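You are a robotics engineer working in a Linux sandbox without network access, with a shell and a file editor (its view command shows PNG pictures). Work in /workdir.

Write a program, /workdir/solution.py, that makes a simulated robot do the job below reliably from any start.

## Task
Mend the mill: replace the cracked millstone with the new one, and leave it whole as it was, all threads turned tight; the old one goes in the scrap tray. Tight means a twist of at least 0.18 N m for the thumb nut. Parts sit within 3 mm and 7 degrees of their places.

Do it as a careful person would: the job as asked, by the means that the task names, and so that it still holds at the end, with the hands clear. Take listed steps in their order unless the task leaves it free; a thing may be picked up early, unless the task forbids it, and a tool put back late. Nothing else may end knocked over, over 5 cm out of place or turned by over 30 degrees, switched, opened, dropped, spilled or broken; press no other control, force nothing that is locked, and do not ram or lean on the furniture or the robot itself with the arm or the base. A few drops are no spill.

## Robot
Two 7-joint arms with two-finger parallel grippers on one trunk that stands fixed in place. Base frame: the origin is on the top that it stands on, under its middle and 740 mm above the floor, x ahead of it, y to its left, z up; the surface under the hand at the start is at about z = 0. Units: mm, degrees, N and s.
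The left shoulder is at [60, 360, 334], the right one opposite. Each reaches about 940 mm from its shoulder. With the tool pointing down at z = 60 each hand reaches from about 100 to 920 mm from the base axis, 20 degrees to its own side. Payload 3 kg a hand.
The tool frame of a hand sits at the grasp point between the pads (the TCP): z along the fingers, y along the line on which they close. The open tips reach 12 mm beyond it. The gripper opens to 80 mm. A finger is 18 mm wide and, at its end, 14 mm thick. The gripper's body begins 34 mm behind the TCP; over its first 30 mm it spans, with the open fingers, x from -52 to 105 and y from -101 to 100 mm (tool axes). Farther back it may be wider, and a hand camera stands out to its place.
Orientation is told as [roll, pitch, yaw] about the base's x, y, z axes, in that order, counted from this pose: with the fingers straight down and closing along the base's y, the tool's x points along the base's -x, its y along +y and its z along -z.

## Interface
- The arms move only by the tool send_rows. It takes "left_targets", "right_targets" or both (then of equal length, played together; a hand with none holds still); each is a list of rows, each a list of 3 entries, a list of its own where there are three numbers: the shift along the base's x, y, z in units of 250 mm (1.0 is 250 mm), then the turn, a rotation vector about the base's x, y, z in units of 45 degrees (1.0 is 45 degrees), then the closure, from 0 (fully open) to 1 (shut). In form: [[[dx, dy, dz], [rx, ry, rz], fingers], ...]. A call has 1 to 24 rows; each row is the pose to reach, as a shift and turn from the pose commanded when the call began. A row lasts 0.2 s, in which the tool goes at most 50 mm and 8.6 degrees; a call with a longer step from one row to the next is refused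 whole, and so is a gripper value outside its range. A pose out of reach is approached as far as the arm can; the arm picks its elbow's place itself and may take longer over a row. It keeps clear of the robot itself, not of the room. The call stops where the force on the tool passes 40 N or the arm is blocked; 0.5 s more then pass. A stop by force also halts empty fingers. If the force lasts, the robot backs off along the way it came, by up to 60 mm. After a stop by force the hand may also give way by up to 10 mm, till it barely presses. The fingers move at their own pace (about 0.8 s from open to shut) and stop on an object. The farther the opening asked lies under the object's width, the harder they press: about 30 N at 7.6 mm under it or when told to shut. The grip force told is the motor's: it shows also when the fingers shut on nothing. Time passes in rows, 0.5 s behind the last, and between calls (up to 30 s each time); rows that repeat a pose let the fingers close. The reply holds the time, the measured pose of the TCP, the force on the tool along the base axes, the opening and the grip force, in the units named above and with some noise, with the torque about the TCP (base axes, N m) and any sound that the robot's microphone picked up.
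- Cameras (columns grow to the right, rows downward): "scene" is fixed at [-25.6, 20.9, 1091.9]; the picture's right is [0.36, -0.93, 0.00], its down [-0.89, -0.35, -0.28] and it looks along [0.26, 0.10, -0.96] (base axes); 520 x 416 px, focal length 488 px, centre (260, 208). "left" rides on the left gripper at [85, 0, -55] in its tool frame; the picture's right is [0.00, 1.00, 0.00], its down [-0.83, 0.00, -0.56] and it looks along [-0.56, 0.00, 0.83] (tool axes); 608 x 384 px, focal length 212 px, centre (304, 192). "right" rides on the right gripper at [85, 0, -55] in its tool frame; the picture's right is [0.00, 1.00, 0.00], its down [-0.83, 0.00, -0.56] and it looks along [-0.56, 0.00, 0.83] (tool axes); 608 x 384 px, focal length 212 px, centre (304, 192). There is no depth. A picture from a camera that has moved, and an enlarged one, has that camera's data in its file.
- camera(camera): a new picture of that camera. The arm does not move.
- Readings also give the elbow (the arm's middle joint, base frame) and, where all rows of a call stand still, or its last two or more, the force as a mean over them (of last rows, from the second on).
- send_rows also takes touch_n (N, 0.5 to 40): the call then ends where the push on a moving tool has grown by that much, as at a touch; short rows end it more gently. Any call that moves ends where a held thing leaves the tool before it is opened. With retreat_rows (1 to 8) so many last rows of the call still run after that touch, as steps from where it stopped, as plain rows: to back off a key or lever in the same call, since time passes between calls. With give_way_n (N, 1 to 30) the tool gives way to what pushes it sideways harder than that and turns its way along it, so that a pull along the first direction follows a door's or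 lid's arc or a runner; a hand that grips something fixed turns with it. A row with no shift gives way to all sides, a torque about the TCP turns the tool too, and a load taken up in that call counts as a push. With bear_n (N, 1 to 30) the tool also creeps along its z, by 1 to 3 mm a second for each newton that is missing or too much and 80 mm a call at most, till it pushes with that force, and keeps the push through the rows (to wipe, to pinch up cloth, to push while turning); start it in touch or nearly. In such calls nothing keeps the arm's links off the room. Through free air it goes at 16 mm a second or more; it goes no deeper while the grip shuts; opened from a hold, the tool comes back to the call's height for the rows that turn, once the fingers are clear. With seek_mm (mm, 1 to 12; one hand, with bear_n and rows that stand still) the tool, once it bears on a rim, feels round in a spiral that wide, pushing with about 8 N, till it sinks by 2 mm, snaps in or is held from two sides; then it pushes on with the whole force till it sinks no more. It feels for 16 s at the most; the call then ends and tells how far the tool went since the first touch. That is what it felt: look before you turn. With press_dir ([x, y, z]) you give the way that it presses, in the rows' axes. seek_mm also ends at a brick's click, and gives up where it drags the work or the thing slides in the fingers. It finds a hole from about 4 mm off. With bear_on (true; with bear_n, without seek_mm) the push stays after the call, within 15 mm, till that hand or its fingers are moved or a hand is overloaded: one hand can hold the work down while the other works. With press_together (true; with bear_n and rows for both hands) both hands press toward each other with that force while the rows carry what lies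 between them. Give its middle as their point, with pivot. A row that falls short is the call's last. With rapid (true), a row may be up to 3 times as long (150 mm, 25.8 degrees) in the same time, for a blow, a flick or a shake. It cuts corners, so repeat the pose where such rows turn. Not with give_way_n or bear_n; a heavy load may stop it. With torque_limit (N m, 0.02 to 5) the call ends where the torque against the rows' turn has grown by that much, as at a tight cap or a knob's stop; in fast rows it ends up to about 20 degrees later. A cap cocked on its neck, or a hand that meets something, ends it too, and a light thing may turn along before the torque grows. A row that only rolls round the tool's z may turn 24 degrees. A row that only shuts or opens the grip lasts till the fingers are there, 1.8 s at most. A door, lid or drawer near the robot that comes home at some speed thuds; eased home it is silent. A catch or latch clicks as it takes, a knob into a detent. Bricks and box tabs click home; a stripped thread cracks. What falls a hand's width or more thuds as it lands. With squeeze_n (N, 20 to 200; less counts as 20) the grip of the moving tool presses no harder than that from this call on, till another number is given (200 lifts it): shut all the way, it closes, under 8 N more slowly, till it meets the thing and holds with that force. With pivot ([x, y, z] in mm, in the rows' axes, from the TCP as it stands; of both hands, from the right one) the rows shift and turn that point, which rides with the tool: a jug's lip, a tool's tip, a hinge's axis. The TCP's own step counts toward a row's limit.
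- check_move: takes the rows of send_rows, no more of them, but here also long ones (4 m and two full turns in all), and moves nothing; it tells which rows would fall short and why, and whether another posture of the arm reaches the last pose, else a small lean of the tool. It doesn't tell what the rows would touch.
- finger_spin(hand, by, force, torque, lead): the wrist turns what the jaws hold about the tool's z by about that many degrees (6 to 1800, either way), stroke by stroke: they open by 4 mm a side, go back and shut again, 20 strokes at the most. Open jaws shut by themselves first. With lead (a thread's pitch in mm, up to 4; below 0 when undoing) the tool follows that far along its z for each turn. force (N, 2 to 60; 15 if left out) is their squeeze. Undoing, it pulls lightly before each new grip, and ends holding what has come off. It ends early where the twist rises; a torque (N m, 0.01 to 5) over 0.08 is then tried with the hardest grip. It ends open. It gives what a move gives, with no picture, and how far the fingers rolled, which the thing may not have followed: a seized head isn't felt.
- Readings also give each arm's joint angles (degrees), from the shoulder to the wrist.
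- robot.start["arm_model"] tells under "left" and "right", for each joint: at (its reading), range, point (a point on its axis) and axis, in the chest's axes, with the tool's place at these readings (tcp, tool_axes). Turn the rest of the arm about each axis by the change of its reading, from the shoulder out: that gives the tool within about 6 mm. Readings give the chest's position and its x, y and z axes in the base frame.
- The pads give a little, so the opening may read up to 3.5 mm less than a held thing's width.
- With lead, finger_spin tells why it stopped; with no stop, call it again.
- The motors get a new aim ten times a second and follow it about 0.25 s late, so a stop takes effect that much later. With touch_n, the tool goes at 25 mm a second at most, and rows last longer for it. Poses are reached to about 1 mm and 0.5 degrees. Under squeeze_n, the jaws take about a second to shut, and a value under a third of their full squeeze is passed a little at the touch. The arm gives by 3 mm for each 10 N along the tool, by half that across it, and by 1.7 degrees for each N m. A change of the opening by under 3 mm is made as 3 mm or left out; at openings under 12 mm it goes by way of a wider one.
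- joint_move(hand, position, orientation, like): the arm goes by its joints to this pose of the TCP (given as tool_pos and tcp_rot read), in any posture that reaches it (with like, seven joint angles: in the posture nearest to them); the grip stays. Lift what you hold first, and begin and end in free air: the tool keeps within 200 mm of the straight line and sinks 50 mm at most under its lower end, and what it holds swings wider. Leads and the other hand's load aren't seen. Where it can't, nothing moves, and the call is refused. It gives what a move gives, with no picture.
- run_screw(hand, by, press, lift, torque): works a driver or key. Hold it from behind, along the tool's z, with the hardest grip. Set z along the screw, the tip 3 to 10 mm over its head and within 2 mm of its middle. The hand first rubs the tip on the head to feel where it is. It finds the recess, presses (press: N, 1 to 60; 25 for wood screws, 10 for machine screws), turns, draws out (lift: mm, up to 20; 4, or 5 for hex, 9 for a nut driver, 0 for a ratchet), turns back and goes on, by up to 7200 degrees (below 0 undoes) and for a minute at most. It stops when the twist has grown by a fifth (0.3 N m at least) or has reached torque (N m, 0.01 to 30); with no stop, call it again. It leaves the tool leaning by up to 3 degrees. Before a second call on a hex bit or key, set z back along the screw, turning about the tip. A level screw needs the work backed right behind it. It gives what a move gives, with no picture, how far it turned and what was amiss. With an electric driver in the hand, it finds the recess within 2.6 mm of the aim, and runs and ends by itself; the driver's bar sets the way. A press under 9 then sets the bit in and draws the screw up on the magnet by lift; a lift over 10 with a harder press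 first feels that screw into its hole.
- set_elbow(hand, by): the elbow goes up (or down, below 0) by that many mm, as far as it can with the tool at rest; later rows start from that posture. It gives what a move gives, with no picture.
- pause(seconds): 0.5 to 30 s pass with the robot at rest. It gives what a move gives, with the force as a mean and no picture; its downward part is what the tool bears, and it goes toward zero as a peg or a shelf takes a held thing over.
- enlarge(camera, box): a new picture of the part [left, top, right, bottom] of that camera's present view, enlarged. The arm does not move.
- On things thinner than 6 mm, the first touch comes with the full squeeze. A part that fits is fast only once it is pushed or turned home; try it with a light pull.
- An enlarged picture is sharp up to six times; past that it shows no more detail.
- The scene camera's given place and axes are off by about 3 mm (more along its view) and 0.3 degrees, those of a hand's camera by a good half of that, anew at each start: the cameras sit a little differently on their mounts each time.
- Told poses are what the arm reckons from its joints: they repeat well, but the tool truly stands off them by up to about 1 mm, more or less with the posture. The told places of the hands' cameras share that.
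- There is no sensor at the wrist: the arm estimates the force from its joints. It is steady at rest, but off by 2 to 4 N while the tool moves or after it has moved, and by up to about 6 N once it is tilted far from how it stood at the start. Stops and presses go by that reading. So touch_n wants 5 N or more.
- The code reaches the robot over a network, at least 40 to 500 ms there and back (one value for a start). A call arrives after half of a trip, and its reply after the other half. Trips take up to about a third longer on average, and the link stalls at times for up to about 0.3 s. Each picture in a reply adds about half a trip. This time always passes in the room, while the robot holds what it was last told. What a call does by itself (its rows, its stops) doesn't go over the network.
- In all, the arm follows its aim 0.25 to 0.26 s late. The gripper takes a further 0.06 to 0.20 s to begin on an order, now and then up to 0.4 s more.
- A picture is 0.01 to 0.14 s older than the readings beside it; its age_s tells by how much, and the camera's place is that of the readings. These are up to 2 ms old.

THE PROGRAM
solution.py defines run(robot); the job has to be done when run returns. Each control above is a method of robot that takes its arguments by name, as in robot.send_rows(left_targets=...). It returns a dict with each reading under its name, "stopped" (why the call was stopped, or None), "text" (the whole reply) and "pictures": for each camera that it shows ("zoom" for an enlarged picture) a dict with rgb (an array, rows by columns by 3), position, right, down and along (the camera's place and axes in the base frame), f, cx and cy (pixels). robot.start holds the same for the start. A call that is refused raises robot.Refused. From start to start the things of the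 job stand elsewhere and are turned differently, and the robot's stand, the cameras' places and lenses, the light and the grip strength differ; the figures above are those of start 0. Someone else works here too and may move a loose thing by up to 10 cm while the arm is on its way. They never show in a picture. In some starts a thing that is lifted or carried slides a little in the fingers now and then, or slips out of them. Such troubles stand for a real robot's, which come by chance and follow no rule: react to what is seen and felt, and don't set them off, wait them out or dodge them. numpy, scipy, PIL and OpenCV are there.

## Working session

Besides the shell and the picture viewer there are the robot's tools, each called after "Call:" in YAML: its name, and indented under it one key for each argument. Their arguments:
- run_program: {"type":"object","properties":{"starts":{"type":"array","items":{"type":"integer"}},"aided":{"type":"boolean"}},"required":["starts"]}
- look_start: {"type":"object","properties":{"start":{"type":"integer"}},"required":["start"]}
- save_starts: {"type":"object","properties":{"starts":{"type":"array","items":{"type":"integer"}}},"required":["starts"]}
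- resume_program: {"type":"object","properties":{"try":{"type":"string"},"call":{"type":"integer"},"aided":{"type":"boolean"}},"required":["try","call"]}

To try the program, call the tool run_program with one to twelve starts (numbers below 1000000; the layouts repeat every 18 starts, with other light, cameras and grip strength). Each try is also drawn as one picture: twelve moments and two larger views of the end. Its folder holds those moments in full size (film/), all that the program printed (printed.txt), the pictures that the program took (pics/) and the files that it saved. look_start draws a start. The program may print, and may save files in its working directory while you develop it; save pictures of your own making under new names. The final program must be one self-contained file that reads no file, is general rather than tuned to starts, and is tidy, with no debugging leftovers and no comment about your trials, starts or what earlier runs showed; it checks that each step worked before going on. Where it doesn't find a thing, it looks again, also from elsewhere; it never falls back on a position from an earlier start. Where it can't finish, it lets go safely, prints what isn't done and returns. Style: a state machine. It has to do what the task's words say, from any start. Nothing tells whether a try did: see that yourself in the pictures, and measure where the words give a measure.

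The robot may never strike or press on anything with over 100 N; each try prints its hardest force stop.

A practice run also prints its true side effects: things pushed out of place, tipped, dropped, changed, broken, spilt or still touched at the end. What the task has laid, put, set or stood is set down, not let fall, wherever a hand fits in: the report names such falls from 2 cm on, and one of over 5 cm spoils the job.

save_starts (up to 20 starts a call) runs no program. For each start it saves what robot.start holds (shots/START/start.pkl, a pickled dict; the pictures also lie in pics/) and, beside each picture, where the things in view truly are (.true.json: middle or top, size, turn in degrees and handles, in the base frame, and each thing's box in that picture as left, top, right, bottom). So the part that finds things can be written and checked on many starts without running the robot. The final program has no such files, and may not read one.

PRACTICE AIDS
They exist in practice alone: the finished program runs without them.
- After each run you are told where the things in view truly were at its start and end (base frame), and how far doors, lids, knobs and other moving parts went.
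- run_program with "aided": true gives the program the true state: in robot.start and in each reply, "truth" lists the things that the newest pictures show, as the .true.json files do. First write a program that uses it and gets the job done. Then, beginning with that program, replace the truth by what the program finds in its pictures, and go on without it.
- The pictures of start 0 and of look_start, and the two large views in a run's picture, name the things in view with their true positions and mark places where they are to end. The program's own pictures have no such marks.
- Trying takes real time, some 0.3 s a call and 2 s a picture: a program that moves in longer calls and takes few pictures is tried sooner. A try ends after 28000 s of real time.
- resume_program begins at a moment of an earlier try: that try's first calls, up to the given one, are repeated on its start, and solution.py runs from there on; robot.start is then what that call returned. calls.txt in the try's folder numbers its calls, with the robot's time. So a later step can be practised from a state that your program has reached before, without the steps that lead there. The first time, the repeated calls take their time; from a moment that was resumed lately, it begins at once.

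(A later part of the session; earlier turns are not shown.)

```bash
cd /workdir; cat dev/t_checks.py dev/t_hunt.py dev/mkresume.py dev/rp.py; cat src/90_dev.py src/96_slip.py; ls runs | tail -40
```

```text
from rp import *
import re,collections
res=collections.defaultdict(list)
for d in sys.argv[1:]:
    r=Run(d)
    for l in open(r.d+'/log.txt'):
        g=re.match(r'\[.*p *(\d+)\]    check (.*) (-?\d\.\d\d) \[(.*?)\] ERR \[(.*?)\]',l)
        if not g: continue
        p,n,sc=int(g[1]),g[2],float(g[3]); pose=np.array(g[4].split(),float); err=np.array(g[5].split(),float)
        if np.abs(err).max()>5: continue
        m=r.matcher(p); v=r.view(p); f=m.settle(n,[v],pose); f2=m.doubted(n,v,f)
        res[n,m.room.threaded(pose)].append((f.score,f2.score,(f.pose-pose+np.r_[err,0,0,0])[2]))
        if f2.score<.36: print(d,p,n,sc,round(f.score,2),round(f2.score,2),pose,m.room.possible(n,f.pose) if n in S.PARTS else '')
for k,v in res.items():
    v=np.array(v); print(k,len(v),'plain',np.percentile(v[:,0]*100,[0,10,50]),'doubted',np.percentile(v[:,1]*100,[0,10,50]),'dz',np.percentile(v[:,2],[0,50,100]))
from rp import *
import re
# stage 1 on whole views, stage 2 on the zooms that followed
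def centre_true(r,p,n):
    for l in r.P[:p][::-1]:
        for t in l['truth'] or []:
            if TRUE.get(t['name'])==n and 'centre' in t: return np.array(t['centre']),t.get('tilt',0)
for spec in sys.argv[1:]:
    d,lo,hi=spec.split(':'); r=Run(d); L=open(r.d+'/log.txt').read().split('\n'); done=set()
    for l in L:
        g=re.match(r'\[.*p *(\d+)\]    (sweep|check) (\D*?) [\[\-0]',l)
        if not g or not int(lo)<=int(g[1])<=int(hi) or g[1] in done or g[3] not in S.PARTS: continue
        p,n=int(g[1]),g[3]; m=r.matcher(p); v=r.view(p); sh=S.SHAPES[n]; c,tt=centre_true(r,p,n); t=time.time()
        if n not in m.room.handled or n in m.room.poses: continue
        done.add(g[1])
        if r.P[p-1]['kind']=='camera':
            out=[]
            for groups in m.ways_to_lie(n,m.spots(n,[v])):
                out.append(' '.join(f"{'*'*int(S.length(sh.centre(f.pose)-c)<.7*sh.radius)}{f.score:.2f}" for f in m.sweep(n,[v],groups,6,360)[:3]))
            print(d[4:],p,n[:6],'WHOLE vis',int(v.shows(c[None])[0]),f'tt{tt:.0f}',' | '.join(out),f'{time.time()-t:.0f}s',flush=True)
        elif g[2]=='check':
            pose=np.array(re.findall(r'\[([^\]c]*)\]',l)[0].split(),float); f=m.identify(n,v,pose); e=S.length(sh.centre(f.pose)-c)
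            if f.score>.27 or S.length(sh.centre(pose)-c)<.7*sh.radius: print('   ',p,'old',re.search(r' (-?\d\.\d\d) ',l)[1],f'new {f.score:.2f} err {e:.0f} tilt {abs(S.wrap(f.pose[4])):.0f}/{tt:.0f} {time.time()-t:.0f}s',flush=True)
"""mkresume.py run call [state] [extra files]: build a solution.py that goes on from the state that began at that call"""
import sys,pickle,subprocess,re
import numpy as np
d,call=sys.argv[1],int(sys.argv[2])
D=pickle.load(open(f'/workdir/runs/{d}/dev.pkl','rb'))
S=[s for s in D['states'] if s['call']<=call]; st=[s for s in S if s['call']==S[-1]['call']][0]
print(st['state'],st['call'],st['job'],list(st['room']),list(st['lost']))
st['handled']=[p for p in D['pics'] if p['call']<=call][-1]['handled']
name=sys.argv[3] if len(sys.argv)>3 else st['state']
open('/workdir/src/91_resume.py','w').write(open('/workdir/src/resume.py').read()+f'''
ST = pickle.loads({pickle.dumps(st)!r})
_run = run


def run(robot):
    patch(robot)
    _run(robot)


def hook(job):
    r, a = job.room, job.arm
    r.poses, r.table, r.crank_turn, r.handled, job.eye.mount = dict(ST['room']), ST['table'], ST['crank_turn'], set(ST['handled']), ST['mount']
    a.held, a.grip, a.opening = ST['held'], ST['grip'] and (Grip if len(ST['grip']) == 6 else Pinch)(*ST['grip']), ST['opening']
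    for n, v in ST['job'].items():
        setattr(job, n, v)
    job.spins, job.lost, job.way_out = ST['spins'], ST['lost'], ST['way_out']
    job.MOST_STEPS = 90

    def first():
        job.eye.picture()
        return getattr(job, {name!r})
    job.clear_left_arm = first
''')
subprocess.run(['/workdir/build.sh',*'00_head.py 10_arm.py 20_room.py 25_sight.py 40_job.py 90_dev.py 91_resume.py'.split(),*sys.argv[4:]])
"""replay tools for runs made with 90_dev.py"""
import sys,os,glob,pickle,time,types,numpy as np,cv2
sys.path.insert(0,'/workdir/dev')
from util import load
from mont import mont
np.set_printoptions(precision=1,suppress=True,linewidth=200)
def loadsrc(*files):
    m=types.ModuleType('S'); sys.modules['S']=m
    exec(compile(''.join(open('/workdir/src/'+f).read() for f in files),'S','exec'),m.__dict__); return m
S=loadsrc('00_head.py','10_arm.py','20_room.py','25_sight.py')
TRUE = {'thumb nut': S.NUT, 'mill crank': S.CRANK, 'runner stone': S.RUNNER, 'cracked millstone': S.OLD, 'new millstone': S.NEW,'poppy seed mill': S.MILL, 'scrap tray': S.TRAY, 'leaflet': S.LEAFLET}
def tpose(t):
    c = t.get('centre', t.get('top'))
    p = np.array([c[0], c[1], t.get('foot_top_z', [0])[0], t['yaw'], t.get('tilt', 0), 0.])
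    a, n = np.radians(p[3]), t['name']
    if n == 'mill crank': p[:2] -= 39 * np.array([np.cos(a), np.sin(a)])
    if n == 'poppy seed mill': p[:2] += 12 * np.array([-np.sin(a), np.cos(a)])
    if 'size' in t and len(t['size']) == 3 and n != 'scrap tray': p[2] = c[2] - t['size'][2] / 2
    if n in ('scrap tray', 'leaflet', 'poppy seed mill'): p[2] = 0
    return p
class B:
    def __init__(s,y): s.shoulder=np.array([60,y,334.])
class Run:
    def __init__(s,d):
        s.d=d if '/' in d else '/workdir/runs/'+d
        D=pickle.load(open(s.d+'/dev.pkl','rb')); s.P,s.states=D['pics'],D['states']
        s.files=sorted((f for f in glob.glob(s.d+'/pics/*.png') if not os.path.basename(f).startswith('000_')),key=lambda f:int(os.path.basename(f).split('_')[0]))
        s.files=s.files[len(s.files)-len(s.P):]
    def arm(s,p):
        l=s.P[p-1]; return types.SimpleNamespace(pose=l['pose'],turned=l['turned'],width=l['width'],held=l['held'],grip=l["grip"] and (S.Grip if len(l["grip"])==6 else S.Pinch)(*l["grip"]),hand='right')
    def view(s,p,mount=None):
        pic=load(s.files[p-1]); v=S.View(pic,s.arm(p),s.P[p-1]['mount'] if mount is None else mount); v.rgb=pic['rgb']; return v
    def truth(s,p):
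        T={}
        for l in s.P[:p]:
            for t in l['truth'] or []:
                if t['name'] in TRUE and ('centre' in t or TRUE[t['name']] not in T): T[TRUE[t['name']]]=tpose(t)
        return T
    def matcher(s,p):
        room=S.Room([B(-360),B(360)]); room.poses=dict(s.P[p-1]['room']); room.table=s.P[p-1]["table"]; room.handled=s.P[p-1].get("handled",set(S.PARTS)); return S.Matcher(room)
def draw(v,m,name,pose,col=(255,0,255),im=None,k=1):
    if im is None: im=cv2.resize(np.ascontiguousarray(v.rgb[...,::-1]),None,fx=k,fy=k)
    for _,marks in m.sightings(name,[v],pose):
        for q in (v.project(S.place(marks.points,pose))+.5)*k-.5: cv2.circle(im,tuple(int(round(x)) for x in q),1,col,-1)
    return im
def crop(v,P,size=400,m=12,gamma=.75):
    q=v.project(P); lo=q.min(0)-m; hi=q.max(0)+m; c=(lo+hi)/2; r=(hi-lo).max()/2; s=size/2/r
    M=np.array([[s,0,size/2-s*c[0]],[0,s,size/2-s*c[1]]]); im=cv2.warpAffine(np.ascontiguousarray(v.rgb[:,:,::-1]),M,(size,size),flags=cv2.INTER_CUBIC)
    return (255*(im/255.)**gamma).astype(np.uint8),(lambda P:(v.project(P)-c)*s+size/2)
def dots(im,q,col=(255,255,0),r=1):
    for x,y in q:
        if abs(x)<1e4 and abs(y)<1e4: cv2.circle(im,(int(x*16),int(y*16)),int(16*r),col,-1,cv2.LINE_AA,4)
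def over(v,m,name,pose,size=400,text='',margin=25):
    im,pr=crop(v,S.place(S.SHAPES[name].hull,pose),size,margin)
    for _,marks in m.sightings(name,[v],pose): dots(im,pr(S.place(marks.points,pose)))
    cv2.putText(im,text,(4,14),0,.5,(255,255,255),1); return im
class Refused(Exception): pass
def job_at(d,k,SS=None):
    """a Job without a robot, in the state k of a run"""
    SS=SS or loadsrc('00_head.py','10_arm.py','20_room.py','25_sight.py','40_job.py')
    st=Run(d).states[k]; start=pickle.load(open('/workdir/shots/0/start.pkl','rb'))
    robot=types.SimpleNamespace(start=start,Refused=Refused,check_move=lambda **k:{})
    job=SS.Job(robot); r=job.room; r.poses=dict(st['room']); r.table=st['table']; r.crank_turn=st['crank_turn']
    a=job.arm; a.aim=a.pose=st['aim']; a.aim_turned=a.turned=SS.rotation(a.aim); a.held=st['held']; a.grip=st['grip'] and SS.Grip(*st['grip']); a.opening=st['opening']; a.width=a.grip.width if a.grip else a.opening
    for n,v in st['job'].items(): setattr(job,n,v)
    job.spins=st['spins']; return SS,job


# ================= development wrapper (not part of the final program)
import pickle, time, traceback, sys
np.set_printoptions(precision=1, suppress=True, linewidth=200)
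TRUE = {'thumb nut': NUT, 'mill crank': CRANK, 'runner stone': RUNNER, 'cracked millstone': OLD, 'new millstone': NEW,
        'poppy seed mill': MILL, 'scrap tray': TRAY, 'leaflet': LEAFLET}
DEV = dict(t=0., calls=0, truth={}, pics=[], job=None, states=[], short=[])
LOG = open('log.txt', 'w')


def log(*a):
    print(f"[{DEV['t']:6.1f} c{DEV['calls']:3d} p{len(DEV['pics']):3d}]", *a, file=LOG, flush=True)


def tpose(t):
    c = t.get('centre', t.get('top'))
    p = np.array([c[0], c[1], t.get('foot_top_z', [0])[0], t['yaw'], t.get('tilt', 0), 0.])
    a, n = np.radians(p[3]), t['name']
    if n == 'mill crank': p[:2] -= 39 * np.array([np.cos(a), np.sin(a)])
    if n == 'poppy seed mill': p[:2] += 12 * np.array([-np.sin(a), np.cos(a)])
    if 'size' in t and len(t['size']) == 3 and n != 'scrap tray': p[2] = c[2] - t['size'][2] / 2
    if n in ('scrap tray', 'leaflet', 'poppy seed mill'): p[2] = 0
    return p


def miss(name, pose):
    if name not in DEV['truth'] or pose is None:
        return ''
    t = DEV['truth'][name]
    period = {TRAY: 180, NUT: 1, CRANK: 360, MILL: 360, LEAFLET: 360}.get(name, 90)
    return f"ERR {(pose - t)[:3]} yaw {wrap(heading(pose) - t[3], period):.1f} truetilt {t[4]:.0f}"


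class Proxy:
    def __init__(self, robot):
        self.r, self.start, self.Refused = robot, robot.start, robot.Refused
        self.take(robot.start)

    def take(self, reply):
        DEV['t'] = reply.get('time', DEV['t'])
        for t in reply.get('truth') or []:
            if t['name'] in TRUE and ('centre' in t or TRUE[t['name']] not in DEV['truth']):
                DEV['truth'][TRUE[t['name']]] = tpose(t)

    def __getattr__(self, name):
        def call(**k):
            DEV['calls'] += 1
            try:
                reply = getattr(self.r, name)(**k)
            except self.Refused as e:
                log('   REFUSED', name, str(e)[:200])
                raise
            self.take(reply)
            if DEV['job'] and DEV['job'].room.table is not None and 'right_elbow' in reply:
                table = DEV['job'].room.table
                side = -np.sign(local(np.zeros(3), table)[1])
                gap = TABLE_HALF[1] - side * local(np.array(reply['right_elbow']), table)[1]
                if gap < DEV.get('gap', 1e3) - 10 or gap < 110:
                    DEV['gap'] = min(gap, DEV.get('gap', 1e3))
                    log('   elbow gap', round(gap), np.array(reply['right_elbow']), np.array(reply['right_joint angles']))
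            if reply.get('stopped'):
                log('   stop', name, reply['stopped'][:110], np.array(reply.get('right_tool_pos', [])), reply.get('right_width'))
            if 'seek_mm' in k or name == 'finger_spin':
                log('   text', [l for l in reply['text'].split('\n') if not l.startswith(('left_', 'right_', 'chest', 'truth', 'time'))][:4])
            if name in ('camera', 'enlarge'):
                job = DEV['job']
                DEV['pics'].append(dict(truth=reply.get('truth'), pose=job.arm.pose, turned=job.arm.turned, width=job.arm.width, held=job.arm.held,
                                        grip=job.arm.grip and tuple(job.arm.grip), handled=set(job.room.handled), room=dict(job.room.poses), table=job.room.table, mount=job.eye.mount, call=DEV['calls'], kind=name))
            return reply
        return call


def spy(cls, name, after):
    plain = getattr(cls, name)

    @functools.wraps(plain)
    def wrapped(self, *a, **k):
        t = time.process_time()
        out = plain(self, *a, **k)
        after(self, a, out, time.process_time() - t)
        return out
    setattr(cls, name, wrapped)


spy(Eye, 'check', lambda s, a, o, t: log(f'   check {a[0]} {o.score:.2f}', o.pose, miss(a[0], o.pose), f'{t:.1f}s'))
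spy(Matcher, 'identify', lambda s, a, o, t: log(f'   identify {a[0]} {o.score:.2f}', o.pose, miss(a[0], o.pose), f'{t:.1f}s'))
spy(Eye, 'hunt', lambda s, a, o, t: log(f'   hunt {a[0]} {o.score:.2f}', o.pose, miss(a[0], o.pose), f'{t:.1f}s'))
spy(Matcher, 'sweep', lambda s, a, o, t: log(f'   sweep {a[0]}', [round(float(f.score), 2) for f in o], o and o[0].pose, o and miss(a[0], o[0].pose), f'{t:.1f}s'))
spy(Matcher, 'in_fingers', lambda s, a, o, t: log(f'   in_fingers {a[0]} {o.score:.2f}', np.array(a[2]), '->', np.array(Grip.of(a[3], o.pose, a[2].width)), miss(a[0], o.pose), f'{t:.1f}s'))
spy(Matcher, 'calibrate', lambda s, a, o, t: log('   calibrate', o[0], np.round(o[1] * 10) / 10, miss(MILL, o[0]), f'{t:.1f}s'))
spy(Matcher, 'table', lambda s, a, o, t: log(f'   table {o.score:.2f}', o.pose, f'{t:.1f}s'))
spy(Job, 'try_travel', lambda s, a, o, t: log(f'   travel of {len(a[0])}', a[2:], o and f'cost {o.cost:.0f} {o.poses[-1]} {type(o.grip).__name__}', f'{t:.1f}s'))
spy(Job, 'stroke_range', lambda s, a, o, t: log('   strokes', np.array(o), f'{t:.1f}s'))
spy(Job, 'comes_off', lambda s, a, o, t: log('   comes off', o, s.risen()))


def trace(name):
    plain = getattr(Job, name)

    @functools.wraps(plain)
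    def wrapped(self):
        if name != 'decide':
            log(name.upper(), self.part, 'fitting' * bool(self.fitting))
        DEV['states'].append(dict(state=name, call=DEV['calls'], room=dict(self.room.poses), table=self.room.table, crank_turn=self.room.crank_turn, mount=self.eye.mount,
                                  held=self.arm.held, grip=self.arm.grip and tuple(self.arm.grip), aim=self.arm.aim, opening=self.arm.opening,
                                  job={k: getattr(self, k) for k in ('part', 'fitting', 'studied', 'tight')}, plan=self.grip and tuple(self.grip),
                                  way_out=list(self.way_out), spins=dict(self.spins), lost=dict(self.lost)))
        try:
            return plain(self)
        except Trouble as e:
            log('TROUBLE', e)
            DEV['short'].append(f"{DEV['t']:.0f}:{name}:{e}")
            raise
        except Exception as e:
            log('BUG', traceback.format_exc())
            DEV['short'].insert(0, f"BUG {DEV['t']:.0f}:{name}:{e}")
            raise
    setattr(Job, name, wrapped)


for _n in STATES if 'STATES' in globals() else 'clear_left_arm survey study_mill search decide approach lift slide push_in set_aside scrap fit unscrew screw_on inspect recover finish'.split():
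    trace(_n)


def run(robot):
    job = DEV['job'] = Job(Proxy(robot))
    if 'hook' in globals():
        hook(job)
    try:
        job.run()
    except Exception:
        log(traceback.format_exc())
        print(traceback.format_exc()[-700:])
    finally:
        pickle.dump({k: DEV[k] for k in ('pics', 'states')}, open('dev.pkl', 'wb'))
        log('END done', job.done)
        print('done', job.done, f"t={DEV['t']:.0f}", 'pics', len(DEV['pics']), 'gap', round(DEV.get('gap', 0)), [x[:40] for x in DEV['short'][:6]])


def hook(job):
    rng = np.random.default_rng(int(job.robot.start['pictures']['scene']['rgb'].sum()) + SEED)
    carries = sorted(rng.permutation(8)[:DROPS])
    plan = {int(k): float(rng.uniform(15, 420)) for k in carries}
    log('PLAN', plan)
    job.MOST_STEPS = 130
    arm, state = job.arm, dict(n=-1, way=0., held=None, seen=set())
    plain, lift = arm.send, job.lift

    def counted():
        key = (job.part, job.part in job.room.stack())
        state['n'] = -1
        if key not in state['seen']:
            state['seen'].add(key)
            state['n'] = {(NUT, True): 0, (CRANK, True): 1, (RUNNER, True): 2, (OLD, True): 3, (NEW, False): 4, (RUNNER, False): 5, (CRANK, False): 6, (NUT, False): 7}.get(key, -1)
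        state['way'] = 0.
        return lift()
    job.lift = counted

    def send(poses, **options):
        if arm.held and state['n'] in plan and not options:
            run = state['way'] + np.cumsum(length(np.diff(np.vstack([arm.aim, poses])[:, :3], axis=0)))
            state['way'] = run[-1]
            if run[-1] > plan[state['n']]:
                k = int(np.argmax(run > plan.pop(state['n'])))
                plain(poses[:k + 1])
                log('DROP', arm.held, arm.pose)
                print('drop', arm.held, np.round(arm.pose[:3]), end='; ')
                arm.jaws(arm.width + 20)
                arm.jaws(0)
        return plain(poses, **options)
    arm.send = send


SEED, DROPS = 2, 3
031_start149
031_start151
031_start153
031_start155
031_start156
031_start158
031_start161
032_start149
033_start149
034_start156
035_start161
036_start161
037_start161
038_start162
038_start163
038_start164
038_start165
038_start166
038_start167
038_start168
038_start169
038_start170
038_start171
038_start172
038_start173
039_start147
040_start114
040_start116
040_start118
040_start121
040_start123
040_start124
040_start126
040_start128
040_start129
040_start137
040_start138
040_start143
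041_start128
042_start137
```

```bash
cd /workdir/dev; (OMP_NUM_THREADS=1 timeout 550 python t_checks.py 030_start111 040_start118 2>&1 | tail -30) & (OMP_NUM_THREADS=1 timeout 550 python t_checks.py 040_start121 040_start124 040_start123 2>&1 | tail -30 > /tmp/b.txt); wait; echo; cat /tmp/b.txt
```

```text
040_start118 50 thumb nut 0.36 0.36 0.36 [124.3  98.1  -0.  276.1  -0.   -0. ] True
('thumb nut', np.True_) 4 plain [42.4 42.5 45.7] doubted [41.8 42.  44.4] dz [-0.8 -0.4  0. ]
('thumb nut', np.False_) 6 plain [35.8 41.2 50.8] doubted [35.8 41.2 50.8] dz [-0.  0.  0.]
('crank', np.True_) 5 plain [57.1 57.3 60.8] doubted [56.4 56.9 60.5] dz [1.  1.1 1.4]
('crank', np.False_) 5 plain [55.7 56.6 58.9] doubted [55.7 56.6 58.9] dz [-0. -0. -0.]
('runner stone', np.True_) 4 plain [62.8 63.9 67.2] doubted [62.5 63.4 66.7] dz [-0.3  0.   0.4]
('runner stone', np.False_) 7 plain [60.6 61.2 69.2] doubted [60.6 61.2 69.2] dz [-0.5 -0.5 -0.5]
('cracked millstone', np.True_) 2 plain [69.9 70.  70.2] doubted [69.9 70.  70.2] dz [-1.8 -1.4 -1. ]
('scrap tray', np.False_) 5 plain [58.8 58.8 67.7] doubted [58.8 58.8 62.4] dz [-0.  0.  0.]
('cracked millstone', np.False_) 6 plain [64.2 64.4 65.6] doubted [64.2 64.4 65.6] dz [-0. -0. -0.]
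('new millstone', np.False_) 7 plain [55.2 55.3 65. ] doubted [55.2 55.3 65. ] dz [-0. -0. -0.]
('new millstone', np.True_) 2 plain [58.5 59.5 63.3] doubted [58.5 59.5 63.3] dz [-2.3 -1.3 -0.3]

040_start123 25 new millstone 0.0 0 0.0 [218.8 188.8  -0.    0.3   0.    0. ] True
('thumb nut', np.True_) 4 plain [43.1 46.3 54.6] doubted [42.6 45.7 52.8] dz [-0.4  0.1  0.5]
('thumb nut', np.False_) 6 plain [46.6 47.6 52.6] doubted [46.6 47.6 52.6] dz [-0.  0.  0.]
('crank', np.True_) 7 plain [58.3 58.9 59.9] doubted [58.3 58.9 59.9] dz [0.6 0.9 1.1]
('crank', np.False_) 5 plain [47.8 50.2 55. ] doubted [47.8 50.2 55. ] dz [-0. -0. -0.]
('runner stone', np.True_) 3 plain [62.  62.9 66.6] doubted [61.1 61.8 64.5] dz [-0.5 -0.4  0.3]
('runner stone', np.False_) 6 plain [61.7 62.5 64.5] doubted [61.7 62.5 64.5] dz [-0.5 -0.5 -0.5]
('cracked millstone', np.True_) 2 plain [67.2 67.4 68.3] doubted [67.2 67.4 68.3] dz [-1.3 -1.3 -1.2]
('cracked millstone', np.False_) 8 plain [49.2 49.8 64.1] doubted [49.2 49.8 64.1] dz [-0. -0. -0.]
('scrap tray', np.False_) 4 plain [58.9 60.2 63.3] doubted [58.9 60.2 63.3] dz [-0. -0. -0.]
('new millstone', np.False_) 16 plain [ 0.  46.6 57.8] doubted [ 0.  46.6 57.8] dz [-0. -0.  0.]
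('new millstone', np.True_) 2 plain [60.1 60.4 61.2] doubted [60.1 60.4 61.2] dz [-1.1 -1.1 -1. ]
```

```bash
cd /workdir/dev; python mkresume.py 040_start124 67; grep -n "c 6[0-9]\|c 7[0-9]" ../runs/040_start124/log.txt | head -30
```

```text
decide 67 {'part': 'thumb nut', 'fitting': False, 'studied': True, 'tight': False} ['mill', 'cracked millstone', 'runner stone', 'leaflet', 'scrap tray', 'new millstone', 'crank'] ['thumb nut']
30:[ 116.5 c 60 p  9]    comes off True 7.400000000000006
31:[ 116.5 c 60 p  9] LIFT thumb nut fitting
32:[ 118.6 c 62 p  9] DROP thumb nut [310.1 150.9 207.6 248.9   0.1   0. ]
33:[ 121.2 c 64 p  9] TROUBLE the thumb nut slipped out of the fingers
34:[ 121.2 c 64 p  9] RECOVER thumb nut fitting
35:[ 123.0 c 67 p  9] SEARCH thumb nut 
36:[ 126.4 c 69 p  9]    travel of 217 () cost -1 [276.9 128.6 250.  213.9  34.    0. ] NoneType 0.3s
37:[ 126.4 c 70 p 10]    sweep thumb nut [0.59] [310.9 151.6 140.8  -0.    0.   -0. ] ERR [ 0.9  1.6 -0.2] yaw -0.0 truetilt 0 0.1s
38:[ 126.4 c 71 p 11]    sweep thumb nut [0.4] [310.8 150.9 145.3   0.   -0.    0. ] ERR [0.8 0.9 4.3] yaw 0.0 truetilt 0 0.2s
39:[ 126.4 c 71 p 11]    identify thumb nut -0.17 [310.8 150.9 145.1   0.   -0.    0. ] ERR [0.8 0.9 4.1] yaw 0.0 truetilt 0 0.6s
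40:[ 126.4 c 71 p 11]    sweep thumb nut [0.07, 0.07, 0.07, 0.07, 0.06, 0.03] [ 304.  -119.7   13.7   -2.9   88.     0. ] ERR [  -6.  -269.7 -127.3] yaw 0.1 truetilt 0 2.6s
41:[ 126.4 c 71 p 11]    sweep thumb nut [0.09, 0.09, 0.04, 0.03, 0.02, 0.02] [173.9 -35.1  23.5 177.6  66.9  -0. ] ERR [-136.1 -185.1 -117.5] yaw -0.4 truetilt 0 5.7s
42:[ 126.4 c 71 p 11]    hunt thumb nut 0.00 None  9.2s
43:[ 137.3 c 73 p 11]    travel of 217 () cost -3 [277.2 128.7 250.  213.9  34.    0. ] NoneType 0.3s
44:[ 137.3 c 74 p 12]    sweep thumb nut [0.59] [310.8 151.8 140.6  -0.    0.   -0. ] ERR [ 0.8  1.8 -0.4] yaw -0.0 truetilt 0 0.1s
45:[ 137.3 c 75 p 13]    sweep thumb nut [0.39] [310.7 150.7 146.1   0.   -0.    0. ] ERR [0.7 0.7 5.1] yaw 0.0 truetilt 0 0.1s
46:[ 137.3 c 75 p 13]    identify thumb nut -0.27 [310.7 150.7 146.1   0.   -0.    0. ] ERR [0.7 0.7 5.1] yaw 0.0 truetilt 0 0.6s
47:[ 137.3 c 75 p 13]    sweep thumb nut [0.08, 0.07, 0.07, 0.07, 0.06, 0.02] [ 304.  -117.    13.8   -2.3   88.2   -0. ] ERR [  -6.  -267.  -127.2] yaw -0.3 truetilt 0 2.6s
48:[ 137.3 c 75 p 13]    sweep thumb nut [0.09, 0.09, 0.03, 0.03, 0.02, 0.02] [173.9 -38.8  23.9 177.9  66.6  -0. ] ERR [-136.1 -188.8 -117.1] yaw -0.1 truetilt 0 5.7s
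49:[ 137.3 c 75 p 13]    hunt thumb nut 0.00 None  9.2s
50:[ 149.2 c 77 p 13]    travel of 269 () cost -2 [496.1 138.7 250.  197.1  34.    0. ] NoneType 0.3s
51:[ 149.2 c 78 p 14]    sweep thumb nut [] [] [] 0.0s
52:[ 149.2 c 78 p 14]    sweep thumb nut [0.08, 0.08, 0.08, 0.07, 0.07, 0.02] [ 446.5 -161.6   13.7  160.    92.6    0. ] ERR [ 136.5 -311.6 -127.3] yaw -0.0 truetilt 0 3.4s
53:[ 149.2 c 78 p 14]    sweep thumb nut [0.06, 0.06, 0.06, 0.05, 0.04, 0.03] [446.6 360.5  21.3 350.9 111.3  -0. ] ERR [ 136.6  210.5 -119.7] yaw -0.1 truetilt 0 2.8s
54:[ 149.2 c 78 p 14]    hunt thumb nut 0.00 None  6.4s
```

Call:
resume_program:
  try: "040_start124"
  call: 67
  aided: true

```text
start 124: the program ran to its end; ended at 572 s after 300 calls; force stops 0; side effects: none; picture: runs/043_start124/film.png
truly, at the start (base frame, mm): new millstone middle [347.0, 50.0, 8.0], turned -95.0 degrees; runner stone middle [310.0, 150.0, 107.0], turned -90.0 degrees; mill crank middle [310.0, 111.0, 142.0], turned -90.0 degrees; thumb nut middle [310.0, 150.0, 145.0], turned -90.0 degrees; cracked millstone middle [310.0, 150.0, 72.0], turned -90.0 degrees; scrap tray top [201.0, -86.0, 4.0], turned -92.0 degrees; leaflet middle [545.0, 448.0, 133.0], turned -94.0 degrees; poppy seed mill middle [298.0, 150.0, 75.0], turned -90.0 degrees
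truly, at the end (base frame, mm): new millstone middle [311.0, 150.0, 72.0], turned -77.0 degrees; runner stone middle [312.0, 151.0, 106.0], turned -77.0 degrees; mill crank middle [320.0, 113.0, 142.0], turned -77.0 degrees; thumb nut middle [312.0, 151.0, 145.0], turned -117.0 degrees; cracked millstone middle [198.0, -87.0, 12.0], turned -168.0 degrees; scrap tray top [201.0, -86.0, 4.0], turned -92.0 degrees; scrap tray middle [201.0, -86.0, 15.0], turned -92.0 degrees; poppy seed mill middle [300.0, 148.0, 75.0], turned -77.0 degrees
done True t=571 pics 63 gap 415 ['316:fit:the new millstone does not go ho', '322:set_aside:the new millstone slipped ', '385:fit:there is no clear way to the nex']
```

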